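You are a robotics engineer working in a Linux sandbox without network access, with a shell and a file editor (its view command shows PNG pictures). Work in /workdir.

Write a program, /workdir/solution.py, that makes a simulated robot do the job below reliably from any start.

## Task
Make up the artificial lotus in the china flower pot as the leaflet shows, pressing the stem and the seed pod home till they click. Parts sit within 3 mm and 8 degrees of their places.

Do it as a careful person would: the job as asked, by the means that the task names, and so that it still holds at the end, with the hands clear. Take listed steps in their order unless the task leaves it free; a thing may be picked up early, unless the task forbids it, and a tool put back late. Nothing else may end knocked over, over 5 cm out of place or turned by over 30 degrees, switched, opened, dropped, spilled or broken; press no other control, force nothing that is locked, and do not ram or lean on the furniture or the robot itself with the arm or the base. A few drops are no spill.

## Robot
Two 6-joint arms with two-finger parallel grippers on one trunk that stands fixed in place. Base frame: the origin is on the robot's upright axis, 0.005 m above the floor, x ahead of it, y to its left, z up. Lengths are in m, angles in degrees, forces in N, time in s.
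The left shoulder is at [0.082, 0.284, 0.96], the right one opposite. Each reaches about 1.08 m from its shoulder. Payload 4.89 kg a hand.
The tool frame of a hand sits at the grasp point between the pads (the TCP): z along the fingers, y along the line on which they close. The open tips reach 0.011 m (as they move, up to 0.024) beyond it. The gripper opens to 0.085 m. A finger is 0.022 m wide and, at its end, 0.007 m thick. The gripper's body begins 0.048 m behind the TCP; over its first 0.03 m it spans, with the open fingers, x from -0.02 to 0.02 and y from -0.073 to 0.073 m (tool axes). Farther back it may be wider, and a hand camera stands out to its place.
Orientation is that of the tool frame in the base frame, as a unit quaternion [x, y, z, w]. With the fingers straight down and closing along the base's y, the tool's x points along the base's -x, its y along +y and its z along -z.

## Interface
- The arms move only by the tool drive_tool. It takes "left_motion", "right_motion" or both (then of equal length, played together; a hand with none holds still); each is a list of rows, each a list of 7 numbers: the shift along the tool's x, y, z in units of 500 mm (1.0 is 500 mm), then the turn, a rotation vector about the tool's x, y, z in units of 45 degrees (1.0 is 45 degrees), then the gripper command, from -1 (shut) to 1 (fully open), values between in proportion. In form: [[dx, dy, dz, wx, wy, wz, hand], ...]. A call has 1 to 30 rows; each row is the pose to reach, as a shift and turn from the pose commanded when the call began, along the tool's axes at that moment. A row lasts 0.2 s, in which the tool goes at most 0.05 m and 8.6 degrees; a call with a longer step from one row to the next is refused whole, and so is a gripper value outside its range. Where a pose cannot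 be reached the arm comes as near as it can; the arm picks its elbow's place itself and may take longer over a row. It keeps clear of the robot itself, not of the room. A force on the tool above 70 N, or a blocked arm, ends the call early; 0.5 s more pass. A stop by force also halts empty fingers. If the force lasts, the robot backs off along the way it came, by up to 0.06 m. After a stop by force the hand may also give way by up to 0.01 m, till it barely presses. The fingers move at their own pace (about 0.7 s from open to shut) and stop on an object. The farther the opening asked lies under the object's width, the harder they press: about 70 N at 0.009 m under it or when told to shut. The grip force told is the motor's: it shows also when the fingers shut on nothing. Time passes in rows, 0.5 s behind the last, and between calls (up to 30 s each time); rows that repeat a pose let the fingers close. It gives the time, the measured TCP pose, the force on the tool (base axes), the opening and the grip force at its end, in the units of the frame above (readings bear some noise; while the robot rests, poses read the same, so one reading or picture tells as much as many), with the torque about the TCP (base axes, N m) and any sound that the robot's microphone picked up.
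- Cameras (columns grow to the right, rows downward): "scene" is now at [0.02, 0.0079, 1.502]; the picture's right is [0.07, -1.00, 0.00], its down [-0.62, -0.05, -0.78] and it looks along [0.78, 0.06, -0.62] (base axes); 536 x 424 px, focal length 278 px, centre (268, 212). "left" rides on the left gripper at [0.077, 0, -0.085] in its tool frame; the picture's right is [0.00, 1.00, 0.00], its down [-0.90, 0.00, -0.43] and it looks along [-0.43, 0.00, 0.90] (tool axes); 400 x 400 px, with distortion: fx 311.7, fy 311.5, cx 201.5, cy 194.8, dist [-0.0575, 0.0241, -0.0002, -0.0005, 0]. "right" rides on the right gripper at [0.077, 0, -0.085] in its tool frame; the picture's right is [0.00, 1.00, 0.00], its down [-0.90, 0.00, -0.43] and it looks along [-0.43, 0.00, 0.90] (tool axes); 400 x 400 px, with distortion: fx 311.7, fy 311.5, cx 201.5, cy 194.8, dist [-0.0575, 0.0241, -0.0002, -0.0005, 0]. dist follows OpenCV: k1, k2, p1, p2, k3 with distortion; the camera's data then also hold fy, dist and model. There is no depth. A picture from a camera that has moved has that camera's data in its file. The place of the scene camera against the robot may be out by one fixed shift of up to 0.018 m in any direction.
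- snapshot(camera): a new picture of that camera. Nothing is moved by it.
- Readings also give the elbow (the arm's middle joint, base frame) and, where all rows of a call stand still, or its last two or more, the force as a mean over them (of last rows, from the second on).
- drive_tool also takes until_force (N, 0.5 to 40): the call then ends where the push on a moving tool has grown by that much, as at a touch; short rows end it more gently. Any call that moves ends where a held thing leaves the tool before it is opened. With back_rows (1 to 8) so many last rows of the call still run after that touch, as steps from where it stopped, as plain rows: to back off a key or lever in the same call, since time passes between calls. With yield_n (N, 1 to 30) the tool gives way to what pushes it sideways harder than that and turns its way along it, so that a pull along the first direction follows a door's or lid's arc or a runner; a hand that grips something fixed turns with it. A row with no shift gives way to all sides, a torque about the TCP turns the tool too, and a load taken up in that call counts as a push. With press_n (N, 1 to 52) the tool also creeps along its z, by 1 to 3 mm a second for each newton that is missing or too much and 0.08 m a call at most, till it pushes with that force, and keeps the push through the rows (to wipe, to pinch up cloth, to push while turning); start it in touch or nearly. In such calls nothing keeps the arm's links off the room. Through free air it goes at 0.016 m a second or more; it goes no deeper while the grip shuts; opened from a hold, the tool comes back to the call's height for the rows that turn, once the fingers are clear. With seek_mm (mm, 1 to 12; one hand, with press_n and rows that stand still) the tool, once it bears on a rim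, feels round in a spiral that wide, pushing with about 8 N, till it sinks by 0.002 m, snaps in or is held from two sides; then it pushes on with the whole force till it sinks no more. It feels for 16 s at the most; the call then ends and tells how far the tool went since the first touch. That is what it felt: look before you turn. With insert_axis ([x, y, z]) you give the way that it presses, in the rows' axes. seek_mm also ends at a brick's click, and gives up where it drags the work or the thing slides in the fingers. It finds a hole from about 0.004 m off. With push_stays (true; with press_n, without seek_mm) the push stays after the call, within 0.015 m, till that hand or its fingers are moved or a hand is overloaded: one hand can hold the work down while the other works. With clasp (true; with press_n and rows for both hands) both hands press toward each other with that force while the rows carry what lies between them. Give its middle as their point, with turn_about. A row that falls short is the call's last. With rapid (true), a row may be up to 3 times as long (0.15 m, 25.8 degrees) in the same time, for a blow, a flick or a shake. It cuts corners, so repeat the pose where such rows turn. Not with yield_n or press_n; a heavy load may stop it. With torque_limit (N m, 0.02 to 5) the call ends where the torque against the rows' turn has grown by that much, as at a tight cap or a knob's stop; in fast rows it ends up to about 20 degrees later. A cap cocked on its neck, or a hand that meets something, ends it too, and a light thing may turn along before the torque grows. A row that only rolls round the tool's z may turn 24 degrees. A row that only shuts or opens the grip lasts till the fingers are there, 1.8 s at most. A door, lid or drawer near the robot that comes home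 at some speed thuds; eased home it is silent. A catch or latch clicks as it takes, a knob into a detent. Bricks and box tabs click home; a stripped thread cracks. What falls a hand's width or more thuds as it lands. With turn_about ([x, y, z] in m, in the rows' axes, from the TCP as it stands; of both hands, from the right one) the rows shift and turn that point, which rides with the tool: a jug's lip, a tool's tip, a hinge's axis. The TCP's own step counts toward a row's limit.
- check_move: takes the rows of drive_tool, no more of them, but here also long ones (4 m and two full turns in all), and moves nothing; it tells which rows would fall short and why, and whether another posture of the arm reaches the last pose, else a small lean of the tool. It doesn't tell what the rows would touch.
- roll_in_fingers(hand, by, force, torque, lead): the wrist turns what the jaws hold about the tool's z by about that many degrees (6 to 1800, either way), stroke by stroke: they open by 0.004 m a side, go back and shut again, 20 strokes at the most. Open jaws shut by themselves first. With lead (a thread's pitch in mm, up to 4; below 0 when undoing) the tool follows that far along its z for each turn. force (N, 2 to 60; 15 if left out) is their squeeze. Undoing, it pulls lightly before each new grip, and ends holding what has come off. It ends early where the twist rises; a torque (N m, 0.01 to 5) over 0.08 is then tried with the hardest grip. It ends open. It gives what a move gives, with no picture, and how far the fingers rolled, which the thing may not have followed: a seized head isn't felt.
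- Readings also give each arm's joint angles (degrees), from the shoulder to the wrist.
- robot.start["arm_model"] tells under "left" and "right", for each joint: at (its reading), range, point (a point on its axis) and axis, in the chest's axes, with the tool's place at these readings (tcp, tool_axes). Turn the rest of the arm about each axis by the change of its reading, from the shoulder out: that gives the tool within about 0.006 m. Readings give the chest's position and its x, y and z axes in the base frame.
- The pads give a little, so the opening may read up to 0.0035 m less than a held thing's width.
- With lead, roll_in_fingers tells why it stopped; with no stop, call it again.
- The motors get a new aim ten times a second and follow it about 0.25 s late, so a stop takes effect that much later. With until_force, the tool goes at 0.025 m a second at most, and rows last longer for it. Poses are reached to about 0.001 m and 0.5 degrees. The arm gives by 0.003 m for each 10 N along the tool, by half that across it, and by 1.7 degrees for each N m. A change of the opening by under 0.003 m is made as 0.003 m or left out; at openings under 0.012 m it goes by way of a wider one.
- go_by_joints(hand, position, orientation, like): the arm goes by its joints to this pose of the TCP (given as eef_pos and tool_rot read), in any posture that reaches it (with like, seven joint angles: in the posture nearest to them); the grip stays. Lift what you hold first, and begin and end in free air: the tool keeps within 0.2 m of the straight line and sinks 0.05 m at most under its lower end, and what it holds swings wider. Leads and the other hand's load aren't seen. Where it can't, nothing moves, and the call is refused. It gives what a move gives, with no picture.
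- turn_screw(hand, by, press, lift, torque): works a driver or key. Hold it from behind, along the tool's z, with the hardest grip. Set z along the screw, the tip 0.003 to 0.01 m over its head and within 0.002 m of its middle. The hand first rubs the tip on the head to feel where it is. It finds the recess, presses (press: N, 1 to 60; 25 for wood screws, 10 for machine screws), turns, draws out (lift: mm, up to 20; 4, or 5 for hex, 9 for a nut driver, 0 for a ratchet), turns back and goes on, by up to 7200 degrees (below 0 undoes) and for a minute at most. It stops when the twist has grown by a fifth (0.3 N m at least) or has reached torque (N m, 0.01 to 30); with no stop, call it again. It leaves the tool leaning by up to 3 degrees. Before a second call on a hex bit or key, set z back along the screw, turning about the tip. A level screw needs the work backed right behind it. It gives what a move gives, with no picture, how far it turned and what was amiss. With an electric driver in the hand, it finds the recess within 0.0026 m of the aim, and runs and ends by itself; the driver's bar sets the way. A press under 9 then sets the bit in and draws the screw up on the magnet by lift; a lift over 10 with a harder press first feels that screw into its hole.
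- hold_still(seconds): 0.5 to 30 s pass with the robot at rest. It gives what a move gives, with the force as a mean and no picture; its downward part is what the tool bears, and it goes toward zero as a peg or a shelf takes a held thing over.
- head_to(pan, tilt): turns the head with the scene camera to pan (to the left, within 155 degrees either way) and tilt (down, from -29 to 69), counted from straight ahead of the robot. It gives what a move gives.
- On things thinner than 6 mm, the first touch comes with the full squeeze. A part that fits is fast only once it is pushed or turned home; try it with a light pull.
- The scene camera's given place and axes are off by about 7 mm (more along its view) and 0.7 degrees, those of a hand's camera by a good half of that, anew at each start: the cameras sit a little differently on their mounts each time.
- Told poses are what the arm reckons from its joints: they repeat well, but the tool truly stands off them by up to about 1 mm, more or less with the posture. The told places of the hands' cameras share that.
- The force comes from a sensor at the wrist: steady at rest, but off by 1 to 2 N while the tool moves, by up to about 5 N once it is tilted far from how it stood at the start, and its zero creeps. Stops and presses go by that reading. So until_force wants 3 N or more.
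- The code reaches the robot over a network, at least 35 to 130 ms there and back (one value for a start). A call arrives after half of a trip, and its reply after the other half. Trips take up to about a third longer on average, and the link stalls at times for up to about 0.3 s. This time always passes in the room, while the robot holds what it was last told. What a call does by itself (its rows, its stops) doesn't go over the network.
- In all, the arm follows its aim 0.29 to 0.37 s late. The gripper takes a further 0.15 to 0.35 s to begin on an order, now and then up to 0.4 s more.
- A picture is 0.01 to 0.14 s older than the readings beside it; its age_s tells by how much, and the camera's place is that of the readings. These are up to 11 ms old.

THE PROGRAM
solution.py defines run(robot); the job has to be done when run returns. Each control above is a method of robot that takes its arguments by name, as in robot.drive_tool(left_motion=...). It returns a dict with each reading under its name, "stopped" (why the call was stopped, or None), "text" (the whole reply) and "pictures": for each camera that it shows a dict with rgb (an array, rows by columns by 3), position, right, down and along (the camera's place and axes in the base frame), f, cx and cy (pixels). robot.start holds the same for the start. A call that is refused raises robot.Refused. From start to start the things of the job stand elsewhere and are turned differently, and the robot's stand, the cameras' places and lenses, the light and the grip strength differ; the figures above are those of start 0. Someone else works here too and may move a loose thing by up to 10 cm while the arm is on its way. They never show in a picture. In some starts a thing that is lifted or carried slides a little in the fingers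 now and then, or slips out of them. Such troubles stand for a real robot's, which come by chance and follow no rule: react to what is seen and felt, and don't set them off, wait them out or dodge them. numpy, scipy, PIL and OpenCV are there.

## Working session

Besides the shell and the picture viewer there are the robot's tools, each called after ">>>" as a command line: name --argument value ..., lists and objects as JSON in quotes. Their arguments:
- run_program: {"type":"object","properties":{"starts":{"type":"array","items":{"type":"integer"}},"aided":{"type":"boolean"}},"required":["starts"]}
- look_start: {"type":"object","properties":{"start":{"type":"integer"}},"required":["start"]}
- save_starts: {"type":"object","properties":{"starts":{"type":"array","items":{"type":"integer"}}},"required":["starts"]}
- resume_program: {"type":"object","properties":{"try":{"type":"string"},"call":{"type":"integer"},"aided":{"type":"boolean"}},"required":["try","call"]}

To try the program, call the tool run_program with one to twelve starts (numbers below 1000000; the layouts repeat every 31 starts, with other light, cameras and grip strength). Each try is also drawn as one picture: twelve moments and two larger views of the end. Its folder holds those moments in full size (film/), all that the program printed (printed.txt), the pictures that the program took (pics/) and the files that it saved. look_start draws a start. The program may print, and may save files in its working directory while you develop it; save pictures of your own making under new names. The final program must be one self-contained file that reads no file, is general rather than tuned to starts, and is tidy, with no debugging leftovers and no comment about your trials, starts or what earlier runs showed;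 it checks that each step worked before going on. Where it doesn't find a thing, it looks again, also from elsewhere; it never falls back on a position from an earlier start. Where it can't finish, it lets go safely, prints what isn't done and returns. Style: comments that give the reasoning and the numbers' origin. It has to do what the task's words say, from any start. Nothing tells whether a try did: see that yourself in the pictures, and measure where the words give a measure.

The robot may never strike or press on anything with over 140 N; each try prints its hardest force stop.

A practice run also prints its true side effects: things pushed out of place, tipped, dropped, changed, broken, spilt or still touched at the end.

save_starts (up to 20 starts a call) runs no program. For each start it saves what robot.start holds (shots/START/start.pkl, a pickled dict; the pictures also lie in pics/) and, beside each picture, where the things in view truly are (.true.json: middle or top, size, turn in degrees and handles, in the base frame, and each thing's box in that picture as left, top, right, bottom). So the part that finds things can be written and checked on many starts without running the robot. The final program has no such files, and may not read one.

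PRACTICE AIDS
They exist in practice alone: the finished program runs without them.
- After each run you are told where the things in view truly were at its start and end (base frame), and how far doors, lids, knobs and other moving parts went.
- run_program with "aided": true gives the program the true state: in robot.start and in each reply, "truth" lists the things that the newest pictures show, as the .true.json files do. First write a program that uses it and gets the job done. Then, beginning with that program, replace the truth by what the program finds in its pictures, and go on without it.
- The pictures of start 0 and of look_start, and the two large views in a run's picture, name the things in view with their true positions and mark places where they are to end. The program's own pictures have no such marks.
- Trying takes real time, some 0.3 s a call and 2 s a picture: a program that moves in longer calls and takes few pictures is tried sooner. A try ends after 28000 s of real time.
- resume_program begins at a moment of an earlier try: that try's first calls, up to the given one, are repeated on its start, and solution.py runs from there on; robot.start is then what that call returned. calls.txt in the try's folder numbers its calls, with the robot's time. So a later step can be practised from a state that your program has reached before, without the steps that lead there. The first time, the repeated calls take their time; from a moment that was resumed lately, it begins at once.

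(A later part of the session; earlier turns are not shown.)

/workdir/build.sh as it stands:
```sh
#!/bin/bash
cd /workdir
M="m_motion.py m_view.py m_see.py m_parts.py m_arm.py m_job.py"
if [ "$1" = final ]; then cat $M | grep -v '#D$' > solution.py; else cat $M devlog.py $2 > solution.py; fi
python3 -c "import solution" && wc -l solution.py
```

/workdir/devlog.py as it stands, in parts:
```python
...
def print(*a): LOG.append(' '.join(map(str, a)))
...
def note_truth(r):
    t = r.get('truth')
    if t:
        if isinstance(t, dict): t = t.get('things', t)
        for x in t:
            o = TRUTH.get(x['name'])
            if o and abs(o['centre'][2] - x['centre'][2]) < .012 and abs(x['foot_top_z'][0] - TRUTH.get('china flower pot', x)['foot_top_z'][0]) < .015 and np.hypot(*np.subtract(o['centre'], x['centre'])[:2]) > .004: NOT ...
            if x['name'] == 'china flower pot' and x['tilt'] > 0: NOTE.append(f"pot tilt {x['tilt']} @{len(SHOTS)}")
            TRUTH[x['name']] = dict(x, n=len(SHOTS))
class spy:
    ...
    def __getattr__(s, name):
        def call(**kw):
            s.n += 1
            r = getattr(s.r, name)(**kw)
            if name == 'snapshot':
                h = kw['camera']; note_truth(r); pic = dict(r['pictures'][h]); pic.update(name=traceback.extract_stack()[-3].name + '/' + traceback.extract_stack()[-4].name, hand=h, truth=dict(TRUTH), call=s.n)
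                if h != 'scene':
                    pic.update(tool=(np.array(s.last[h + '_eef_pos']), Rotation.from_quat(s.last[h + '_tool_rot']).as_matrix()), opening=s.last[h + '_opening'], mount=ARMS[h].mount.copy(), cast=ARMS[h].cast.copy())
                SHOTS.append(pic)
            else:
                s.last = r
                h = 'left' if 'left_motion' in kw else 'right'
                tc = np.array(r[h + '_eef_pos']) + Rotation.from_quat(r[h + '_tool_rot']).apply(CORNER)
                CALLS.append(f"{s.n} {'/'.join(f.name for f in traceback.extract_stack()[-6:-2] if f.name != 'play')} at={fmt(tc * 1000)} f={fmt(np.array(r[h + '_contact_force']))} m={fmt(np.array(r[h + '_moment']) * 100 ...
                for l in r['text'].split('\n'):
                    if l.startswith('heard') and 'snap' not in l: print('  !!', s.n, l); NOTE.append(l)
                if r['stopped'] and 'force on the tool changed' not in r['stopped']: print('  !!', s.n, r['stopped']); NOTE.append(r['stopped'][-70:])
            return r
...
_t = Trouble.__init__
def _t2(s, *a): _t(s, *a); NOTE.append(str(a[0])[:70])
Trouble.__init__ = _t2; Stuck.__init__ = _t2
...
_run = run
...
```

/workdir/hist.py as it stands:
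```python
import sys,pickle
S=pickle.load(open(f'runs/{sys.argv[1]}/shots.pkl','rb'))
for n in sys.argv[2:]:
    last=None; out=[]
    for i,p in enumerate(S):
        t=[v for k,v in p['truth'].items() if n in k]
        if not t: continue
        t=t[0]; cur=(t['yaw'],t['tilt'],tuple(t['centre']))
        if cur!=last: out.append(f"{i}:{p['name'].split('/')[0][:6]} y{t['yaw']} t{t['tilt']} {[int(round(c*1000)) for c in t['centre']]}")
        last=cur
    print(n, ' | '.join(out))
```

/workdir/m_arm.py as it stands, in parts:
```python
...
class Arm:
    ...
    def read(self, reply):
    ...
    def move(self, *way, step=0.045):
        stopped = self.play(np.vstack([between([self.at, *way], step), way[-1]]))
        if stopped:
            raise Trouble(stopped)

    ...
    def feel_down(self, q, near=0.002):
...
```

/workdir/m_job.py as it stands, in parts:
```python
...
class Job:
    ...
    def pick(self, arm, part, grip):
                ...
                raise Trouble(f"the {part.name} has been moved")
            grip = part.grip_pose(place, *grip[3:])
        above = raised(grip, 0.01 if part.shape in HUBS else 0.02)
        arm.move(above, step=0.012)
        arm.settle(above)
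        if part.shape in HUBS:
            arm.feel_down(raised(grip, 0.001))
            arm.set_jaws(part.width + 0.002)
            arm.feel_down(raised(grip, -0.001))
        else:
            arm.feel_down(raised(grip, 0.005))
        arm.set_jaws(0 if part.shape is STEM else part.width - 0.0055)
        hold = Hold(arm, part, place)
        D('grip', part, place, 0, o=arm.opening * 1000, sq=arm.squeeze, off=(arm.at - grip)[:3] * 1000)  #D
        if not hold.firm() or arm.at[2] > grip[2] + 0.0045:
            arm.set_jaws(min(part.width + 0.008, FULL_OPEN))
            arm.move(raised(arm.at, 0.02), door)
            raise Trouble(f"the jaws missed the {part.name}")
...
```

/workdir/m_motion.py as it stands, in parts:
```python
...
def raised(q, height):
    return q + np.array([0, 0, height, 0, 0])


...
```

>>> run_program --starts '[27,8,14,25,21,16]' --aided true

```text
start 27: the program crashed; ended at 15 s after 6 calls; force stops 0; side effects: none; picture: runs/020_start27/film.png
truly, at the start (base frame, m): china flower pot middle [0.855, 0.205, 0.782], turned -79.0 degrees; leaf collar middle [0.75, 0.46, 0.754], turned -71.0 degrees; lotus calyx middle [0.938, 0.329, 0.75], turned -79.0 degrees; large petal ring middle [0.967, -0.039, 0.755], turned -79.0 degrees; middle petal ring middle [0.829, 0.045, 0.76], turned -79.0 degrees; small petal ring middle [0.983, 0.117, 0.761], turned -79.0 degrees; lotus stem middle [0.902, 0.438, 0.833], turned -79.0 degrees; lotus seed pod middle [0.772, 0.321, 0.758], turned -79.0 degrees
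truly, at the end (base frame, m): china flower pot middle [0.855, 0.205, 0.782], turned -79.0 degrees; leaf collar middle [0.75, 0.46, 0.754], turned -71.0 degrees; lotus calyx middle [0.938, 0.329, 0.75], turned -79.0 degrees; large petal ring middle [0.967, -0.039, 0.755], turned -79.0 degrees; middle petal ring middle [0.829, 0.045, 0.76], turned -79.0 degrees; small petal ring middle [0.983, 0.117, 0.761], turned -79.0 degrees; lotus stem middle [0.902, 0.438, 0.833], turned -79.0 degrees; lotus seed pod middle [0.772, 0.321, 0.758], turned -79.0 degrees; dark grey work board middle [0.874, 0.209, 0.755], turned -79.0 degrees; lotus leaflet middle [1.148, 0.24, 0.868], turned -78.0 degrees; teal pyjama shorts middle [0.935, 0.248, 0.636], its own corners (two of the hem, then the upper outer ends) [[0.636, 0.51, 0.639], [0.768, -0.111, 0.639], [1.212, 0.104, 0.639], [1.13, 0.489, 0.644]], the middle of its top edge [1.171, 0.299, 0.635], 100% lying open; pressing board middle [0.936, 0.249, 0.63], turned -78.0 degrees
END stem:241.9/0 leaf :296.9/8 calyx:220.6/0 large:318.8/20 middl:243.6/1 small:250.1/-15 seed :252.2/0 NOTES []
Traceback (most recent call last):
  File "solution.py", line 1228, in run
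    try: _run(robot)
         ~~~~^^^^^^^
  File "solution.py", line 1161, in run
    job.work()
    ~~~~~~~~^^
  File "solution.py", line 1140, in work
    self.calibrate(arm)
    ~~~~~~~~~~~~~~^^^^^
  File "solution.py", line 746, in calibrate
    self.find(PARTS[0], self.axis)
    ~~~~~~~~~^^^^^^^^^^^^^^^^^^^^^
  File "solution.py", line 787, in find
    for view in self.scan(near):
                ~~~~~~~~~^^^^^^
  File "solution.py", line 716, in scan
    yield self.view_from(arm, q)
          ~~~~~~~~~~~~~~^^^^^^^^
  File "solution.py", line 706, in view_from
    return arm.look()
           ~~~~~~~~^^
  File "solution.py", line 606, in look
    picture = self.robot.snapshot(camera=self.hand)["pictures"][self.hand]
              ~~~~~~~~~~~~~~~~~~~^^^^^^^^^^^^^^^^^^
  File "solution.py", line 1190, in call
    h = kw['camera']; note_truth(r); pic = dict(r['pictures'][h]); pic.update(name=traceback.extract_stack()[-3].name + '/' + traceback.extract_stack()[-4].name, hand=h, truth=dict(TRUTH), call=s.n)
                      ~~~~~~~~~~^^^
  File "solution.py", line 1179, in note_truth
    if o and abs(o['centre'][2] - x['centre'][2]) < .012 and abs(x['foot_top_z'][0] - TRUTH.get('china flower pot', x)['foot_top_z'][0]) < .015 and np.hypot(*np.subtract(o['centre'], x['centre'])[:2]) > .004: NOTE.append(f"moved {x['name']} {np.hypot(*np.subtract(o['centre'], x['centre'])[:2]):.3f} @{len(SHOTS)}")
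                                                                 ~^^^^^^^^^^^^^^
KeyError: 'foot_top_z'

start 8: the program crashed; ended at 11 s after 4 calls; force stops 0; side effects: none; picture: runs/020_start8/film.png
truly, at the start (base frame, m): china flower pot middle [0.67, 0.399, 0.778], turned -51.0 degrees; leaf collar middle [0.457, 0.575, 0.75], turned -43.0 degrees; lotus calyx middle [0.684, 0.548, 0.746], turned -51.0 degrees; large petal ring middle [0.965, 0.215, 0.752], turned 139.0 degrees; middle petal ring middle [0.723, 0.246, 0.756], turned -51.0 degrees; small petal ring middle [0.824, 0.383, 0.758], turned -51.0 degrees; lotus stem middle [0.601, 0.627, 0.829], turned -51.0 degrees; lotus seed pod middle [0.541, 0.463, 0.754], turned -51.0 degrees; dark grey work board middle [0.685, 0.412, 0.751], turned -51.0 degrees; teal pyjama shorts middle [0.68, 0.54, 0.632], its own corners (two of the hem, then the upper outer ends) [[0.293, 0.628, 0.635], [0.704, 0.144, 0.635], [0.992, 0.545, 0.636], [0.737, 0.844, 0.64]], the middle of its top edge [0.864, 0.696, 0.631], 100% lying open; pressing board middle [0.681, 0.541, 0.626], turned -50.0 degrees; lotus leaflet middle [0.891, 0.615, 0.864], turned -50.0 degrees
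truly, at the end (base frame, m): china flower pot middle [0.67, 0.399, 0.778], turned -51.0 degrees; leaf collar middle [0.457, 0.575, 0.75], turned -43.0 degrees; lotus calyx middle [0.684, 0.548, 0.746], turned -51.0 degrees; large petal ring middle [0.965, 0.215, 0.752], turned 139.0 degrees; middle petal ring middle [0.723, 0.246, 0.756], turned -51.0 degrees; small petal ring middle [0.824, 0.383, 0.758], turned -51.0 degrees; lotus stem middle [0.601, 0.627, 0.829], turned -51.0 degrees; lotus seed pod middle [0.541, 0.463, 0.754], turned -51.0 degrees; dark grey work board middle [0.685, 0.412, 0.751], turned -51.0 degrees; lotus leaflet middle [0.891, 0.615, 0.864], turned -50.0 degrees; teal pyjama shorts middle [0.68, 0.54, 0.632], its own corners (two of the hem, then the upper outer ends) [[0.293, 0.628, 0.635], [0.704, 0.144, 0.635], [0.992, 0.545, 0.636], [0.737, 0.844, 0.64]], the middle of its top edge [0.864, 0.696, 0.631], 100% lying open; pressing board middle [0.681, 0.541, 0.626], turned -50.0 degrees
END stem:242.4/0 leaf :297.4/8 calyx:220.9/0 large:387.9/-15 middl:243.5/1 small:249.8/-15 seed :253.0/0 NOTES []
Traceback (most recent call last):
  File "solution.py", line 1228, in run
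    try: _run(robot)
         ~~~~^^^^^^^
  File "solution.py", line 1161, in run
    job.work()
    ~~~~~~~~^^
  File "solution.py", line 1140, in work
    self.calibrate(arm)
    ~~~~~~~~~~~~~~^^^^^
  File "solution.py", line 744, in calibrate
    self.find_pot(arm)
    ~~~~~~~~~~~~~^^^^^
  File "solution.py", line 732, in find_pot
    for view in self.scan(self.axis, [arm]):
                ~~~~~~~~~^^^^^^^^^^^^^^^^^^
  File "solution.py", line 716, in scan
    yield self.view_from(arm, q)
          ~~~~~~~~~~~~~~^^^^^^^^
  File "solution.py", line 706, in view_from
    return arm.look()
           ~~~~~~~~^^
  File "solution.py", line 606, in look
    picture = self.robot.snapshot(camera=self.hand)["pictures"][self.hand]
              ~~~~~~~~~~~~~~~~~~~^^^^^^^^^^^^^^^^^^
  File "solution.py", line 1190, in call
    h = kw['camera']; note_truth(r); pic = dict(r['pictures'][h]); pic.update(name=traceback.extract_stack()[-3].name + '/' + traceback.extract_stack()[-4].name, hand=h, truth=dict(TRUTH), call=s.n)
                      ~~~~~~~~~~^^^
  File "solution.py", line 1179, in note_truth
    if o and abs(o['centre'][2] - x['centre'][2]) < .012 and abs(x['foot_top_z'][0] - TRUTH.get('china flower pot', x)['foot_top_z'][0]) < .015 and np.hypot(*np.subtract(o['centre'], x['centre'])[:2]) > .004: NOTE.append(f"moved {x['name']} {np.hypot(*np.subtract(o['centre'], x['centre'])[:2]):.3f} @{len(SHOTS)}")
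                                                                 ~^^^^^^^^^^^^^^
KeyError: 'foot_top_z'

start 14: the program crashed; ended at 19 s after 7 calls; force stops 0; side effects: none; picture: runs/020_start14/film.png
truly, at the start (base frame, m): china flower pot middle [0.583, -0.441, 0.791], turned -127.0 degrees; leaf collar middle [0.703, -0.194, 0.763], turned -119.0 degrees; lotus calyx middle [0.731, -0.421, 0.759], turned -127.0 degrees; large petal ring middle [0.477, -0.687, 0.765], turned -127.0 degrees; middle petal ring middle [0.446, -0.529, 0.769], turned -127.0 degrees; small petal ring middle [0.603, -0.596, 0.771], turned -127.0 degrees; lotus stem middle [0.788, -0.321, 0.842], turned -127.0 degrees; lotus seed pod middle [0.614, -0.302, 0.767], turned -127.0 degrees; dark grey work board middle [0.599, -0.454, 0.764], turned -127.0 degrees; lotus leaflet middle [0.796, -0.68, 0.877], turned -128.0 degrees
truly, at the end (base frame, m): china flower pot middle [0.583, -0.441, 0.791], turned -127.0 degrees; leaf collar middle [0.703, -0.194, 0.763], turned -119.0 degrees; lotus calyx middle [0.731, -0.421, 0.759], turned -127.0 degrees; large petal ring middle [0.477, -0.687, 0.765], turned -127.0 degrees; middle petal ring middle [0.446, -0.529, 0.769], turned -127.0 degrees; small petal ring middle [0.603, -0.596, 0.771], turned -127.0 degrees; lotus stem middle [0.788, -0.321, 0.842], turned -127.0 degrees; lotus seed pod middle [0.614, -0.302, 0.767], turned -127.0 degrees; dark grey work board middle [0.599, -0.454, 0.764], turned -127.0 degrees; lotus leaflet middle [0.796, -0.68, 0.877], turned -128.0 degrees; teal pyjama shorts middle [0.679, -0.488, 0.645], its own corners (two of the hem, then the upper outer ends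) [[0.686, -0.092, 0.648], [0.297, -0.593, 0.648], [0.748, -0.793, 0.649], [0.989, -0.482, 0.653]], the middle of its top edge [0.87, -0.637, 0.644], 100% lying open; pressing board middle [0.681, -0.489, 0.639], turned -128.0 degrees
END stem:241.8/0 leaf :295.8/8 calyx:220.7/0 large:318.3/20 middl:244.1/1 small:250.7/-15 seed :252.1/0 NOTES []
Traceback (most recent call last):
  File "solution.py", line 1228, in run
    try: _run(robot)
         ~~~~^^^^^^^
  File "solution.py", line 1161, in run
    job.work()
    ~~~~~~~~^^
  File "solution.py", line 1140, in work
    self.calibrate(arm)
    ~~~~~~~~~~~~~~^^^^^
  File "solution.py", line 746, in calibrate
    self.find(PARTS[0], self.axis)
    ~~~~~~~~~^^^^^^^^^^^^^^^^^^^^^
  File "solution.py", line 787, in find
    for view in self.scan(near):
                ~~~~~~~~~^^^^^^
  File "solution.py", line 716, in scan
    yield self.view_from(arm, q)
          ~~~~~~~~~~~~~~^^^^^^^^
  File "solution.py", line 706, in view_from
    return arm.look()
           ~~~~~~~~^^
  File "solution.py", line 606, in look
    picture = self.robot.snapshot(camera=self.hand)["pictures"][self.hand]
              ~~~~~~~~~~~~~~~~~~~^^^^^^^^^^^^^^^^^^
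  File "solution.py", line 1190, in call
    h = kw['camera']; note_truth(r); pic = dict(r['pictures'][h]); pic.update(name=traceback.extract_stack()[-3].name + '/' + traceback.extract_stack()[-4].name, hand=h, truth=dict(TRUTH), call=s.n)
                      ~~~~~~~~~~^^^
  File "solution.py", line 1179, in note_truth
    if o and abs(o['centre'][2] - x['centre'][2]) < .012 and abs(x['foot_top_z'][0] - TRUTH.get('china flower pot', x)['foot_top_z'][0]) < .015 and np.hypot(*np.subtract(o['centre'], x['centre'])[:2]) > .004: NOTE.append(f"moved {x['name']} {np.hypot(*np.subtract(o['centre'], x['centre'])[:2]):.3f} @{len(SHOTS)}")
                                                                 ~^^^^^^^^^^^^^^
KeyError: 'foot_top_z'

start 25: the program crashed; ended at 18 s after 7 calls; force stops 0; side effects: none; picture: runs/020_start25/film.png
truly, at the start (base frame, m): china flower pot middle [0.752, -0.041, 0.784], turned -104.0 degrees; leaf collar middle [0.766, 0.234, 0.756], turned -96.0 degrees; lotus calyx middle [0.88, 0.036, 0.752], turned -104.0 degrees; large petal ring middle [0.751, -0.309, 0.757], turned -104.0 degrees; middle petal ring middle [0.661, -0.176, 0.762], turned -104.0 degrees; small petal ring middle [0.832, -0.175, 0.763], turned -104.0 degrees; lotus stem middle [0.894, 0.15, 0.835], turned -104.0 degrees; lotus seed pod middle [0.726, 0.1, 0.76], turned -104.0 degrees; dark grey work board middle [0.772, -0.046, 0.757], turned -104.0 degrees
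truly, at the end (base frame, m): china flower pot middle [0.752, -0.041, 0.784], turned -104.0 degrees; leaf collar middle [0.766, 0.234, 0.756], turned -96.0 degrees; lotus calyx middle [0.88, 0.036, 0.752], turned -104.0 degrees; large petal ring middle [0.751, -0.309, 0.757], turned -104.0 degrees; middle petal ring middle [0.661, -0.176, 0.762], turned -104.0 degrees; small petal ring middle [0.832, -0.175, 0.763], turned -104.0 degrees; lotus stem middle [0.894, 0.15, 0.835], turned -104.0 degrees; lotus seed pod middle [0.726, 0.1, 0.76], turned -104.0 degrees; dark grey work board middle [0.772, -0.046, 0.757], turned -104.0 degrees; lotus leaflet middle [1.023, -0.193, 0.87], turned -102.0 degrees; teal pyjama shorts middle [0.836, -0.037, 0.638], its own corners (two of the hem, then the upper outer ends) [[0.669, 0.323, 0.641], [0.536, -0.297, 0.641], [1.03, -0.282, 0.641], [1.112, 0.103, 0.646]], the middle of its top edge [1.072, -0.087, 0.637], 100% lying open; pressing board middle [0.837, -0.037, 0.632], turned -102.0 degrees
END stem:242.2/0 leaf :296.5/8 calyx:220.7/0 large:318.4/20 middl:244.1/1 small:250.5/-15 seed :252.6/0 NOTES []
Traceback (most recent call last):
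  File "solution.py", line 1228, in run
    try: _run(robot)
         ~~~~^^^^^^^
  File "solution.py", line 1161, in run
    job.work()
    ~~~~~~~~^^
  File "solution.py", line 1140, in work
    self.calibrate(arm)
    ~~~~~~~~~~~~~~^^^^^
  File "solution.py", line 746, in calibrate
    self.find(PARTS[0], self.axis)
    ~~~~~~~~~^^^^^^^^^^^^^^^^^^^^^
  File "solution.py", line 787, in find
    for view in self.scan(near):
                ~~~~~~~~~^^^^^^
  File "solution.py", line 716, in scan
    yield self.view_from(arm, q)
          ~~~~~~~~~~~~~~^^^^^^^^
  File "solution.py", line 706, in view_from
    return arm.look()
           ~~~~~~~~^^
  File "solution.py", line 606, in look
    picture = self.robot.snapshot(camera=self.hand)["pictures"][self.hand]
              ~~~~~~~~~~~~~~~~~~~^^^^^^^^^^^^^^^^^^
  File "solution.py", line 1190, in call
    h = kw['camera']; note_truth(r); pic = dict(r['pictures'][h]); pic.update(name=traceback.extract_stack()[-3].name + '/' + traceback.extract_stack()[-4].name, hand=h, truth=dict(TRUTH), call=s.n)
                      ~~~~~~~~~~^^^
  File "solution.py", line 1179, in note_truth
    if o and abs(o['centre'][2] - x['centre'][2]) < .012 and abs(x['foot_top_z'][0] - TRUTH.get('china flower pot', x)['foot_top_z'][0]) < .015 and np.hypot(*np.subtract(o['centre'], x['centre'])[:2]) > .004: NOTE.append(f"moved {x['name']} {np.hypot(*np.subtract(o['centre'], x['centre'])[:2]):.3f} @{len(SHOTS)}")
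                                                                 ~^^^^^^^^^^^^^^
KeyError: 'foot_top_z'

start 21: the program crashed; ended at 13 s after 6 calls; force stops 0; side effects: none; picture: runs/020_start21/film.png
truly, at the start (base frame, m): china flower pot middle [0.8, 0.186, 0.785], turned -75.0 degrees; leaf collar middle [0.676, 0.432, 0.757], turned -67.0 degrees; lotus calyx middle [0.873, 0.316, 0.754], turned -75.0 degrees; large petal ring middle [0.93, -0.048, 0.759], turned -75.0 degrees; middle petal ring middle [0.786, 0.024, 0.764], turned -75.0 degrees; small petal ring middle [0.934, 0.108, 0.765], turned -75.0 degrees; lotus stem middle [0.829, 0.422, 0.836], turned -75.0 degrees; lotus seed pod middle [0.708, 0.296, 0.762], turned -75.0 degrees
truly, at the end (base frame, m): china flower pot middle [0.8, 0.186, 0.785], turned -75.0 degrees; leaf collar middle [0.676, 0.432, 0.757], turned -67.0 degrees; lotus calyx middle [0.873, 0.316, 0.754], turned -75.0 degrees; large petal ring middle [0.93, -0.048, 0.759], turned -75.0 degrees; middle petal ring middle [0.786, 0.024, 0.764], turned -75.0 degrees; small petal ring middle [0.934, 0.108, 0.765], turned -75.0 degrees; lotus stem middle [0.829, 0.422, 0.836], turned -75.0 degrees; lotus seed pod middle [0.708, 0.296, 0.762], turned -75.0 degrees; dark grey work board middle [0.819, 0.191, 0.758], turned -75.0 degrees; teal pyjama shorts middle [0.877, 0.289, 0.639], its own corners (two of the hem, then the upper outer ends) [[0.574, 0.545, 0.642], [0.717, -0.074, 0.642], [1.158, 0.151, 0.643], [1.068, 0.534, 0.647]], the middle of its top edge [1.113, 0.344, 0.638], 100% lying open; lotus leaflet middle [1.099, 0.258, 0.871], turned -76.0 degrees; pressing board middle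 [0.879, 0.29, 0.633], turned -77.0 degrees
END stem:242.0/0 leaf :296.6/8 calyx:220.5/0 large:318.2/20 middl:243.9/1 small:249.9/-15 seed :252.6/0 NOTES []
Traceback (most recent call last):
  File "solution.py", line 1228, in run
    try: _run(robot)
         ~~~~^^^^^^^
  File "solution.py", line 1161, in run
    job.work()
    ~~~~~~~~^^
  File "solution.py", line 1140, in work
    self.calibrate(arm)
    ~~~~~~~~~~~~~~^^^^^
  File "solution.py", line 746, in calibrate
    self.find(PARTS[0], self.axis)
    ~~~~~~~~~^^^^^^^^^^^^^^^^^^^^^
  File "solution.py", line 787, in find
    for view in self.scan(near):
                ~~~~~~~~~^^^^^^
  File "solution.py", line 716, in scan
    yield self.view_from(arm, q)
          ~~~~~~~~~~~~~~^^^^^^^^
  File "solution.py", line 706, in view_from
    return arm.look()
           ~~~~~~~~^^
  File "solution.py", line 606, in look
    picture = self.robot.snapshot(camera=self.hand)["pictures"][self.hand]
              ~~~~~~~~~~~~~~~~~~~^^^^^^^^^^^^^^^^^^
  File "solution.py", line 1190, in call
    h = kw['camera']; note_truth(r); pic = dict(r['pictures'][h]); pic.update(name=traceback.extract_stack()[-3].name + '/' + traceback.extract_stack()[-4].name, hand=h, truth=dict(TRUTH), call=s.n)
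                      ~~~~~~~~~~^^^
  File "solution.py", line 1179, in note_truth
    if o and abs(o['centre'][2] - x['centre'][2]) < .012 and abs(x['foot_top_z'][0] - TRUTH.get('china flower pot', x)['foot_top_z'][0]) < .015 and np.hypot(*np.subtract(o['centre'], x['centre'])[:2]) > .004: NOTE.append(f"moved {x['name']} {np.hypot(*np.subtract(o['centre'], x['centre'])[:2]):.3f} @{len(SHOTS)}")
                                                                 ~^^^^^^^^^^^^^^
KeyError: 'foot_top_z'

start 16: the program crashed; ended at 14 s after 6 calls; force stops 0; side effects: none; picture: runs/020_start16/film.png
truly, at the start (base frame, m): china flower pot middle [0.842, 0.064, 0.786], turned -87.0 degrees; leaf collar middle [0.774, 0.331, 0.759], turned -79.0 degrees; lotus calyx middle [0.941, 0.175, 0.755], turned -87.0 degrees; large petal ring middle [0.919, -0.193, 0.76], turned -87.0 degrees; middle petal ring middle [0.794, -0.091, 0.765], turned -87.0 degrees; small petal ring middle [0.956, -0.041, 0.766], turned -87.0 degrees; lotus stem middle [0.921, 0.288, 0.837], turned -87.0 degrees; lotus seed pod middle [0.776, 0.191, 0.763], turned -87.0 degrees
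truly, at the end (base frame, m): china flower pot middle [0.842, 0.064, 0.786], turned -87.0 degrees; leaf collar middle [0.774, 0.331, 0.759], turned -79.0 degrees; lotus calyx middle [0.941, 0.175, 0.755], turned -87.0 degrees; large petal ring middle [0.919, -0.193, 0.76], turned -87.0 degrees; middle petal ring middle [0.794, -0.091, 0.765], turned -87.0 degrees; small petal ring middle [0.956, -0.041, 0.766], turned -87.0 degrees; lotus stem middle [0.921, 0.288, 0.837], turned -87.0 degrees; lotus seed pod middle [0.776, 0.191, 0.763], turned -87.0 degrees; dark grey work board middle [0.861, 0.065, 0.759], turned -87.0 degrees; teal pyjama shorts middle [0.926, 0.129, 0.64], its own corners (two of the hem, then the upper outer ends) [[0.669, 0.431, 0.644], [0.709, -0.203, 0.644], [1.18, -0.053, 0.644], [1.154, 0.339, 0.649]], the middle of its top edge [1.168, 0.145, 0.64], 100% lying open; lotus leaflet middle [1.141, 0.063, 0.873], turned -86.0 degrees; pressing board middle [0.928, 0.13, 0.634], turned -86.0 degrees
END stem:241.7/0 leaf :296.7/8 calyx:220.3/0 large:318.7/20 middl:243.7/1 small:249.9/-15 seed :252.5/0 NOTES []
Traceback (most recent call last):
  File "solution.py", line 1228, in run
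    try: _run(robot)
         ~~~~^^^^^^^
  File "solution.py", line 1161, in run
    job.work()
    ~~~~~~~~^^
  File "solution.py", line 1140, in work
    self.calibrate(arm)
    ~~~~~~~~~~~~~~^^^^^
  File "solution.py", line 746, in calibrate
    self.find(PARTS[0], self.axis)
    ~~~~~~~~~^^^^^^^^^^^^^^^^^^^^^
  File "solution.py", line 787, in find
    for view in self.scan(near):
                ~~~~~~~~~^^^^^^
  File "solution.py", line 716, in scan
    yield self.view_from(arm, q)
          ~~~~~~~~~~~~~~^^^^^^^^
  File "solution.py", line 706, in view_from
    return arm.look()
           ~~~~~~~~^^
  File "solution.py", line 606, in look
    picture = self.robot.snapshot(camera=self.hand)["pictures"][self.hand]
              ~~~~~~~~~~~~~~~~~~~^^^^^^^^^^^^^^^^^^
  File "solution.py", line 1190, in call
    h = kw['camera']; note_truth(r); pic = dict(r['pictures'][h]); pic.update(name=traceback.extract_stack()[-3].name + '/' + traceback.extract_stack()[-4].name, hand=h, truth=dict(TRUTH), call=s.n)
                      ~~~~~~~~~~^^^
  File "solution.py", line 1179, in note_truth
    if o and abs(o['centre'][2] - x['centre'][2]) < .012 and abs(x['foot_top_z'][0] - TRUTH.get('china flower pot', x)['foot_top_z'][0]) < .015 and np.hypot(*np.subtract(o['centre'], x['centre'])[:2]) > .004: NOTE.append(f"moved {x['name']} {np.hypot(*np.subtract(o['centre'], x['centre'])[:2]):.3f} @{len(SHOTS)}")
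                                                                 ~^^^^^^^^^^^^^^
KeyError: 'foot_top_z'
```

```bash
cd /workdir && python3 - <<'E'
s=open('devlog.py').read()
s=s.replace("            o = TRUTH.get(x['name'])\n","            if 'foot_top_z' not in x: continue\n            o = TRUTH.get(x['name'])\n").replace("x['tilt'] > 0","x.get('tilt', 0) > 0")
s=s.replace("    try: _run(robot)\n","    try: _run(robot)\n    except Exception as e: print(traceback.format_exc()); NOTE.append('CRASH ' + repr(e))\n")
open('devlog.py','w').write(s)
E
./build.sh
```

```text
1235 solution.py
```

>>> run_program --starts '[27]' --aided true

```text
start 27: the program ran to its end; ended at 657 s after 422 calls; force stops 0; side effects: none; picture: runs/021_start27/film.png
truly, at the start (base frame, m): china flower pot middle [0.855, 0.205, 0.782], turned -79.0 degrees; leaf collar middle [0.75, 0.46, 0.754], turned -71.0 degrees; lotus calyx middle [0.938, 0.329, 0.75], turned -79.0 degrees; large petal ring middle [0.967, -0.039, 0.755], turned -79.0 degrees; middle petal ring middle [0.829, 0.045, 0.76], turned -79.0 degrees; small petal ring middle [0.983, 0.117, 0.761], turned -79.0 degrees; lotus stem middle [0.902, 0.438, 0.833], turned -79.0 degrees; lotus seed pod middle [0.772, 0.321, 0.758], turned -79.0 degrees
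truly, at the end (base frame, m): china flower pot middle [0.855, 0.205, 0.782], turned -79.0 degrees; leaf collar middle [0.855, 0.205, 0.864], turned -76.0 degrees; large petal ring middle [0.855, 0.204, 0.927], turned -99.0 degrees; middle petal ring middle [0.853, 0.202, 0.944], turned -132.0 degrees; small petal ring middle [0.855, 0.204, 0.957], turned -63.0 degrees; lotus stem middle [0.855, 0.205, 0.878], turned -79.0 degrees; lotus seed pod middle [0.855, 0.205, 0.967], turned -79.0 degrees
END stem:0.0/0 leaf :0.0/3 calyx:0.7/0 large:1.0/0 middl:1.1/-0 small:1.0/1 seed :1.0/0 NOTES ['e held thing left the tool; the commanded pose is now the measured one', 'stopped in row 8 (right hand): the held thing left the tool; the comma', 'moved middle petal ring 0.019 @80', 'e held thing left the tool; the commanded pose is now the measured one', 'stopped in row 5 (right hand): the held thing left the tool; the comma']
```

```bash
cd /workdir && grep "plan\|reloc\|leaves\|straight\|grip\|!!\|down" runs/021_start27/log.txt | cut -c1-125; python3 hist.py 021_start27 leaf middle | cut -c1-600
```

```text
43/20 relocate small petal ring    hand=left ease=0.92 to=[280.0 -120.0 0.0]
54/22 grip small  [0.3 0.5 0.0 -0.3 0.0 0.0] t0 q0.00  o=74.30 sq=18.20 off=[-0.3 0.4 -0.4]
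62/23 down    h=-0.02
73/27 plan stem    hand=left ease=2.08 turn=55.00 tilt=10.00 swing=0.00
91/34 grip stem [-0.1 -0.5 0.4 0.0 0.0 0.0] t0 q0.00  o=6.80 sq=22.60 off=[-0.3 0.0 0.4]
98/36 down    h=1.32
109/39 plan leaf collar    hand=left ease=0.54 turn=35.00 tilt=38.00 swing=-7.60
128/45 grip leaf c [0.5 0.1 0.0 -0.3 0.0 0.0] t0 q0.00  o=19.60 sq=17.50 off=[0.2 -0.1 -0.1]
144/47 down    h=-0.21
152/50 plan calyx    hand=left ease=1.50 turn=55.00 tilt=38.00 swing=0.17
168/56 grip calyx [0.2 -0.1 0.0 -0.2 0.0 0.0] t0 q0.00  o=16.00 sq=19.20 off=[-0.4 -0.1 -0.5]
178/58 down    h=-0.01
188/62 leaves leaf c [-0.7 -0.2 0.1 0.3 0.0 0.0] t0 q0.68  off=2.75 tilt=65.00
188/62 plan large petal ring    hand=right ease=0.65 turn=60.00 tilt=38.00 swing=-19.69
205/68 grip large  [0.1 1.0 0.2 -0.3 0.0 0.0] t0 q0.00  o=16.00 sq=19.40 off=[0.1 -0.1 0.5]
215/70 down    h=-1.40
225/74 leaves leaf c [-0.7 -0.4 -0.1 -0.7 0.0 0.0] t0 q0.71  off=1.84 tilt=65.00
225/74 plan middle petal ring    hand=right ease=0.57 turn=45.00 tilt=38.00 swing=-1.12
245/80 grip middle [0.2 -0.0 -0.7 -0.3 0.0 0.0] t0 q0.00  o=15.70 sq=20.00 off=[-0.0 -0.0 1.4]
  !! 247 stopped in row 8 (right hand): the held thing left the tool; the commanded pose is now the measured one
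257/84 plan middle petal ring    hand=right ease=0.57 turn=35.00 tilt=38.00 swing=8.71
282/92 grip middle [-1.6 3.2 11.9 0.4 9.2 4.6] t10 q0.00  o=15.70 sq=16.30 off=[-0.1 -0.1 2.6]
  !! 283 stopped in row 5 (right hand): the held thing left the tool; the commanded pose is now the measured one
293/96 plan middle petal ring    hand=left ease=0.50 turn=45.00 tilt=38.00 swing=-25.34
315/103 grip middle [-0.3 2.2 7.8 0.0 5.7 2.3] t6 q0.00  o=15.70 sq=18.70 off=[-0.2 0.4 0.6]
322/105 down    h=-0.25
332/109 leaves leaf c [-0.4 -0.4 -0.5 0.0 0.0 0.0] t0 q0.58  off=2.53 tilt=65.00
332/109 plan small petal ring    hand=left ease=0.94 turn=60.37 tilt=38.00 swing=15.37
353/117 grip small  [-0.3 -0.6 0.2 0.0 -0.7 -0.6] t0 q0.00  o=74.30 sq=18.50 off=[-0.4 0.1 -0.2]
362/119 down    h=-0.10
372/123 leaves leaf c [-0.2 -0.2 -0.4 0.2 0.0 0.0] t0 q0.66  off=2.66 tilt=65.00
372/123 plan seed pod    hand=left ease=0.87 turn=120.00 tilt=12.00 swing=0.67
387/128 grip seed p [-0.6 0.4 -0.2 -0.2 0.0 0.0] t0 q0.00  o=25.60 sq=17.90 off=[-0.1 0.5 -0.3]
396/130 down    h=1.46
421/135 leaves leaf c [-0.4 -0.2 -0.4 0.3 0.0 0.0] t0 q0.62  off=2.78 tilt=65.00
leaf 0:view_f y-71.0 t0 [750, 460, 754] | 45:pot_mo y-77.0 t1 [854, 203, 993] | 47:survey y-76.0 t0 [855, 205, 864]
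middle 0:view_f y-79.0 t0 [829, 45, 760] | 80:survey y-89.0 t10 [840, 29, 761] | 92:survey y-106.0 t6 [839, 28, 761] | 103:pot_mo y-131.0 t2 [854, 202, 1001] | 105:survey y-132.0 t0 [853, 202, 944]
```

```bash
cd /workdir && grep "^24[0-8] \|^20[0-6] \|^31[0-6] " runs/021_start27/forces.txt | cut -c1-110; grep -h "grip middle" runs/018*/log.txt | sed 's/.*off=//' | tr '\n' ' '; echo;  grep -h "grip large" runs/018*/log.txt | sed 's/.*off=//' | tr '\n' ' '
```

```text
201 take/pick/move at=[967.0 -38.3 759.5] f=[0.4 -0.8 -0.7] m=[17.0 5.0 2.0] o=21.6 
202 take/pick/feel_down at=[967.1 -38.3 750.3] f=[-0.2 -0.1 0.0] m=[11.0 -1.0 -4.0] o=21.6 STOP
203 fit/take/pick/set_jaws at=[967.1 -38.4 750.3] f=[0.3 -0.2 -0.5] m=[9.0 5.0 0.0] o=18.7 
204 take/pick/feel_down at=[967.1 -38.5 750.0] f=[0.4 0.0 -0.2] m=[11.0 3.0 -1.0] o=18.7 STOP
205 fit/take/pick/set_jaws at=[967.1 -38.5 749.9] f=[0.1 -0.2 -0.3] m=[7.0 4.0 -1.0] o=16.0 
206 fit/take/move at=[967.0 -38.5 801.5] f=[0.3 0.7 -1.3] m=[3.0 2.0 -6.0] o=16.0 
240 pick/settle/move at=[828.4 47.0 759.5] f=[0.5 0.0 -0.1] m=[3.0 8.0 1.0] o=22.0 
241 take/pick/feel_down at=[828.6 47.2 752.3] f=[0.9 0.4 0.7] m=[0.0 9.0 1.0] o=21.6 STOP
242 fit/take/pick/set_jaws at=[828.6 47.2 752.3] f=[0.2 0.5 -0.4] m=[-1.0 3.0 -4.0] o=18.4 
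243 take/pick/feel_down at=[828.6 47.2 751.5] f=[0.7 0.3 0.8] m=[-3.0 10.0 -1.0] o=18.0 STOP
244 take/pick/feel_down at=[828.6 47.2 751.5] f=[0.4 -0.2 1.2] m=[3.0 7.0 1.0] o=18.0 STOP
245 fit/take/pick/set_jaws at=[828.5 47.2 751.4] f=[0.6 0.2 0.6] m=[-6.0 11.0 -1.0] o=15.7 
246 fit/take/move at=[827.9 47.2 811.5] f=[0.3 0.0 -0.8] m=[6.0 3.0 -3.0] o=15.7 
247 carry/go/move at=[832.6 74.4 991.8] f=[0.9 0.0 0.1] m=[1.0 11.0 2.0] o=10.8 STOP
248 repeat/free_hand/let_go/set_jaws at=[832.8 74.1 991.3] f=[0.6 -0.4 0.0] m=[7.0 9.0 2.0] o=20.9 
310 pick/settle/move at=[839.8 31.9 761.1] f=[-2.1 -0.4 0.3] m=[2.0 -20.0 12.0] o=22.0 
311 pick/settle/move at=[839.7 31.9 761.1] f=[-1.4 -0.2 0.6] m=[0.0 -11.0 9.0] o=22.0 
312 take/pick/feel_down at=[839.4 32.2 752.9] f=[-1.4 -0.1 1.1] m=[-3.0 -20.0 10.0] o=21.6 STOP
313 fit/take/pick/set_jaws at=[839.3 32.3 752.8] f=[-1.9 0.1 0.2] m=[-3.0 -21.0 9.0] o=18.4 
314 take/pick/feel_down at=[839.0 32.3 751.8] f=[-1.5 -0.1 0.9] m=[3.0 -16.0 11.0] o=18.0 STOP
315 fit/take/pick/set_jaws at=[839.1 32.6 752.0] f=[-1.7 0.0 0.3] m=[-1.0 -16.0 9.0] o=15.7 
316 fit/take/move at=[838.8 32.4 812.3] f=[-1.9 -0.2 -0.2] m=[-2.0 -21.0 7.0] o=15.7 
[0.2 -0.2 1.6] [-0.1 0.2 1.2] [-0.1 -0.1 0.8] [-0.1 -0.6 0.2] [-0.1 0.2 1.3] [0.4 -0.2 0.8] [0.2 0.3 0.4] [-0.1 0.1 0.7] 
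[-0.3 -0.1 0.3] [0.6 0.1 0.6] [1.0 -0.4 0.2] [0.4 0.3 0.1] [-0.2 -0.4 0.8] [-0.4 -0.3 1.1] [0.2 -0.2 -0.1] [-0.2 -0.0 0.1] [-0.1 -0.0 0.6] 
```

```bash
cd /workdir && python3 - <<'E'
s=open('m_job.py').read()
s=s.replace("""            arm.feel_down(raised(grip, -0.001))
""","""            if arm.feel_down(raised(grip, -0.001)):
                arm.move(raised(arm.at, -0.003), step=0.0015)
""")
open('m_job.py','w').write(s)
s=open('devlog.py').read()
s=s.replace("NOTE.append(r['stopped'][-70:])","")
s=s.replace("NOTE.append(str(a[0])[:70])","NOTE.append(f'{SPY.n} ' + str(a[0]).split('): ')[-1][:40])")
open('devlog.py','w').write(s)
E
./build.sh
```

```text
1236 solution.py
```

>>> run_program --starts '[8,14,25,21,16,26]' --aided true

```text
start 8: the program ran to its end; ended at 560 s after 364 calls; force stops 0; side effects: none; picture: runs/022_start8/film.png
truly, at the start (base frame, m): china flower pot middle [0.67, 0.399, 0.778], turned -51.0 degrees; leaf collar middle [0.457, 0.575, 0.75], turned -43.0 degrees; lotus calyx middle [0.684, 0.548, 0.746], turned -51.0 degrees; large petal ring middle [0.965, 0.215, 0.752], turned 139.0 degrees; middle petal ring middle [0.723, 0.246, 0.756], turned -51.0 degrees; small petal ring middle [0.824, 0.383, 0.758], turned -51.0 degrees; lotus stem middle [0.601, 0.627, 0.829], turned -51.0 degrees; lotus seed pod middle [0.541, 0.463, 0.754], turned -51.0 degrees; dark grey work board middle [0.685, 0.412, 0.751], turned -51.0 degrees; teal pyjama shorts middle [0.68, 0.54, 0.632], its own corners (two of the hem, then the upper outer ends) [[0.293, 0.628, 0.635], [0.704, 0.144, 0.635], [0.992, 0.545, 0.636], [0.737, 0.844, 0.64]], the middle of its top edge [0.864, 0.696, 0.631], 100% lying open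; pressing board middle [0.681, 0.541, 0.626], turned -50.0 degrees; lotus leaflet middle [0.891, 0.615, 0.864], turned -50.0 degrees
truly, at the end (base frame, m): china flower pot middle [0.67, 0.399, 0.778], turned -51.0 degrees; leaf collar middle [0.669, 0.4, 0.86], turned -50.0 degrees; large petal ring middle [0.669, 0.4, 0.923], turned 154.0 degrees; middle petal ring middle [0.671, 0.397, 0.94], turned -52.0 degrees; small petal ring middle [0.67, 0.399, 0.953], turned -35.0 degrees; lotus stem middle [0.67, 0.399, 0.874], turned -52.0 degrees; lotus seed pod middle [0.67, 0.399, 0.963], turned -51.0 degrees; dark grey work board middle [0.685, 0.412, 0.751], turned -51.0 degrees
END stem:0.0/-1 leaf :1.4/1 calyx:0.4/0 large:1.4/0 middl:0.6/0 small:0.0/1 seed :1.0/0 NOTES []

start 14: the program ran to its end; ended at 548 s after 344 calls; force stops 0; side effects: none; picture: runs/022_start14/film.png
truly, at the start (base frame, m): china flower pot middle [0.583, -0.441, 0.791], turned -127.0 degrees; leaf collar middle [0.703, -0.194, 0.763], turned -119.0 degrees; lotus calyx middle [0.731, -0.421, 0.759], turned -127.0 degrees; large petal ring middle [0.477, -0.687, 0.765], turned -127.0 degrees; middle petal ring middle [0.446, -0.529, 0.769], turned -127.0 degrees; small petal ring middle [0.603, -0.596, 0.771], turned -127.0 degrees; lotus stem middle [0.788, -0.321, 0.842], turned -127.0 degrees; lotus seed pod middle [0.614, -0.302, 0.767], turned -127.0 degrees; dark grey work board middle [0.599, -0.454, 0.764], turned -127.0 degrees; lotus leaflet middle [0.796, -0.68, 0.877], turned -128.0 degrees
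truly, at the end (base frame, m): china flower pot middle [0.583, -0.441, 0.791], turned -127.0 degrees; leaf collar middle [0.583, -0.441, 0.873], turned -127.0 degrees; large petal ring middle [0.583, -0.442, 0.936], turned -147.0 degrees; middle petal ring middle [0.582, -0.443, 0.953], turned -128.0 degrees; small petal ring middle [0.583, -0.441, 0.966], turned -112.0 degrees; lotus stem middle [0.583, -0.441, 0.887], turned -127.0 degrees; lotus seed pod middle [0.583, -0.441, 0.976], turned -127.0 degrees; dark grey work board middle [0.599, -0.454, 0.764], turned -127.0 degrees; lotus leaflet middle [0.796, -0.68, 0.877], turned -128.0 degrees
END stem:0.0/0 leaf :0.0/0 calyx:0.7/-1 large:1.0/0 middl:0.6/0 small:0.0/0 seed :1.0/0 NOTES []

start 25: the program ran to its end; ended at 540 s after 336 calls; force stops 0; side effects: none; picture: runs/022_start25/film.png
truly, at the start (base frame, m): china flower pot middle [0.752, -0.041, 0.784], turned -104.0 degrees; leaf collar middle [0.766, 0.234, 0.756], turned -96.0 degrees; lotus calyx middle [0.88, 0.036, 0.752], turned -104.0 degrees; large petal ring middle [0.751, -0.309, 0.757], turned -104.0 degrees; middle petal ring middle [0.661, -0.176, 0.762], turned -104.0 degrees; small petal ring middle [0.832, -0.175, 0.763], turned -104.0 degrees; lotus stem middle [0.894, 0.15, 0.835], turned -104.0 degrees; lotus seed pod middle [0.726, 0.1, 0.76], turned -104.0 degrees; dark grey work board middle [0.772, -0.046, 0.757], turned -104.0 degrees
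truly, at the end (base frame, m): china flower pot middle [0.752, -0.041, 0.784], turned -104.0 degrees; leaf collar middle [0.752, -0.041, 0.866], turned -104.0 degrees; large petal ring middle [0.753, -0.042, 0.929], turned -80.0 degrees; middle petal ring middle [0.752, -0.044, 0.946], turned -107.0 degrees; small petal ring middle [0.752, -0.041, 0.959], turned -91.0 degrees; lotus stem middle [0.752, -0.041, 0.88], turned -104.0 degrees; lotus seed pod middle [0.752, -0.041, 0.969], turned -107.0 degrees
END stem:0.0/0 leaf :0.0/0 calyx:0.5/-3 large:1.4/-1 middl:0.9/-2 small:0.0/-2 seed :1.0/-3 NOTES []

start 21: the program ran to its end; ended at 564 s after 371 calls; force stops 0; side effects: none; picture: runs/022_start21/film.png
truly, at the start (base frame, m): china flower pot middle [0.8, 0.186, 0.785], turned -75.0 degrees; leaf collar middle [0.676, 0.432, 0.757], turned -67.0 degrees; lotus calyx middle [0.873, 0.316, 0.754], turned -75.0 degrees; large petal ring middle [0.93, -0.048, 0.759], turned -75.0 degrees; middle petal ring middle [0.786, 0.024, 0.764], turned -75.0 degrees; small petal ring middle [0.934, 0.108, 0.765], turned -75.0 degrees; lotus stem middle [0.829, 0.422, 0.836], turned -75.0 degrees; lotus seed pod middle [0.708, 0.296, 0.762], turned -75.0 degrees
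truly, at the end (base frame, m): china flower pot middle [0.799, 0.186, 0.785], turned -75.0 degrees; leaf collar middle [0.799, 0.185, 0.867], turned -74.0 degrees; large petal ring middle [0.8, 0.185, 0.931], turned -94.0 degrees; middle petal ring middle [0.8, 0.183, 0.947], turned -75.0 degrees; small petal ring middle [0.799, 0.185, 0.96], turned -60.0 degrees; lotus stem middle [0.799, 0.186, 0.881], turned -75.0 degrees; lotus seed pod middle [0.799, 0.186, 0.97], turned -74.0 degrees
END stem:0.0/0 leaf :1.0/1 calyx:0.4/0 large:1.7/1 middl:1.2/1 small:1.4/0 seed :0.0/1 NOTES ['106 the held thing left the tool; the comman']

start 16: the program ran to its end; ended at 533 s after 346 calls; force stops 0; side effects: none; picture: runs/022_start16/film.png
truly, at the start (base frame, m): china flower pot middle [0.842, 0.064, 0.786], turned -87.0 degrees; leaf collar middle [0.774, 0.331, 0.759], turned -79.0 degrees; lotus calyx middle [0.941, 0.175, 0.755], turned -87.0 degrees; large petal ring middle [0.919, -0.193, 0.76], turned -87.0 degrees; middle petal ring middle [0.794, -0.091, 0.765], turned -87.0 degrees; small petal ring middle [0.956, -0.041, 0.766], turned -87.0 degrees; lotus stem middle [0.921, 0.288, 0.837], turned -87.0 degrees; lotus seed pod middle [0.776, 0.191, 0.763], turned -87.0 degrees
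truly, at the end (base frame, m): china flower pot middle [0.842, 0.064, 0.786], turned -87.0 degrees; leaf collar middle [0.842, 0.064, 0.869], turned -84.0 degrees; large petal ring middle [0.842, 0.064, 0.932], turned -106.0 degrees; middle petal ring middle [0.842, 0.061, 0.949], turned -88.0 degrees; small petal ring middle [0.842, 0.064, 0.962], turned -72.0 degrees; lotus stem middle [0.842, 0.064, 0.882], turned -88.0 degrees; lotus seed pod middle [0.842, 0.064, 0.971], turned -87.0 degrees
END stem:0.0/-1 leaf :0.0/3 calyx:0.4/1 large:0.0/1 middl:0.4/0 small:1.0/0 seed :0.0/0 NOTES []

start 26: the program ran to its end; ended at 612 s after 406 calls; force stops 0; side effects: none; picture: runs/022_start26/film.png
truly, at the start (base frame, m): china flower pot middle [0.8, 0.175, 0.772], turned -77.0 degrees; leaf collar middle [0.684, 0.425, 0.744], turned -69.0 degrees; lotus calyx middle [0.877, 0.303, 0.741], turned -77.0 degrees; large petal ring middle [0.997, -0.105, 0.746], turned 105.0 degrees; middle petal ring middle [0.781, 0.014, 0.751], turned -77.0 degrees; small petal ring middle [0.932, 0.094, 0.752], turned -77.0 degrees; lotus stem middle [0.836, 0.41, 0.823], turned -77.0 degrees; lotus seed pod middle [0.711, 0.288, 0.749], turned -77.0 degrees
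truly, at the end (base frame, m): china flower pot middle [0.8, 0.175, 0.772], turned -77.0 degrees; leaf collar middle [0.799, 0.175, 0.854], turned -77.0 degrees; large petal ring middle [0.8, 0.175, 0.918], turned 130.0 degrees; middle petal ring middle [0.8, 0.172, 0.934], turned -77.0 degrees; small petal ring middle [0.8, 0.175, 0.947], turned -62.0 degrees; lotus stem middle [0.8, 0.175, 0.868], turned -77.0 degrees; lotus seed pod middle [0.8, 0.175, 0.957], turned -76.0 degrees
END stem:0.0/0 leaf :1.0/0 calyx:0.6/0 large:1.0/2 middl:1.2/1 small:1.0/0 seed :0.0/1 NOTES []
```

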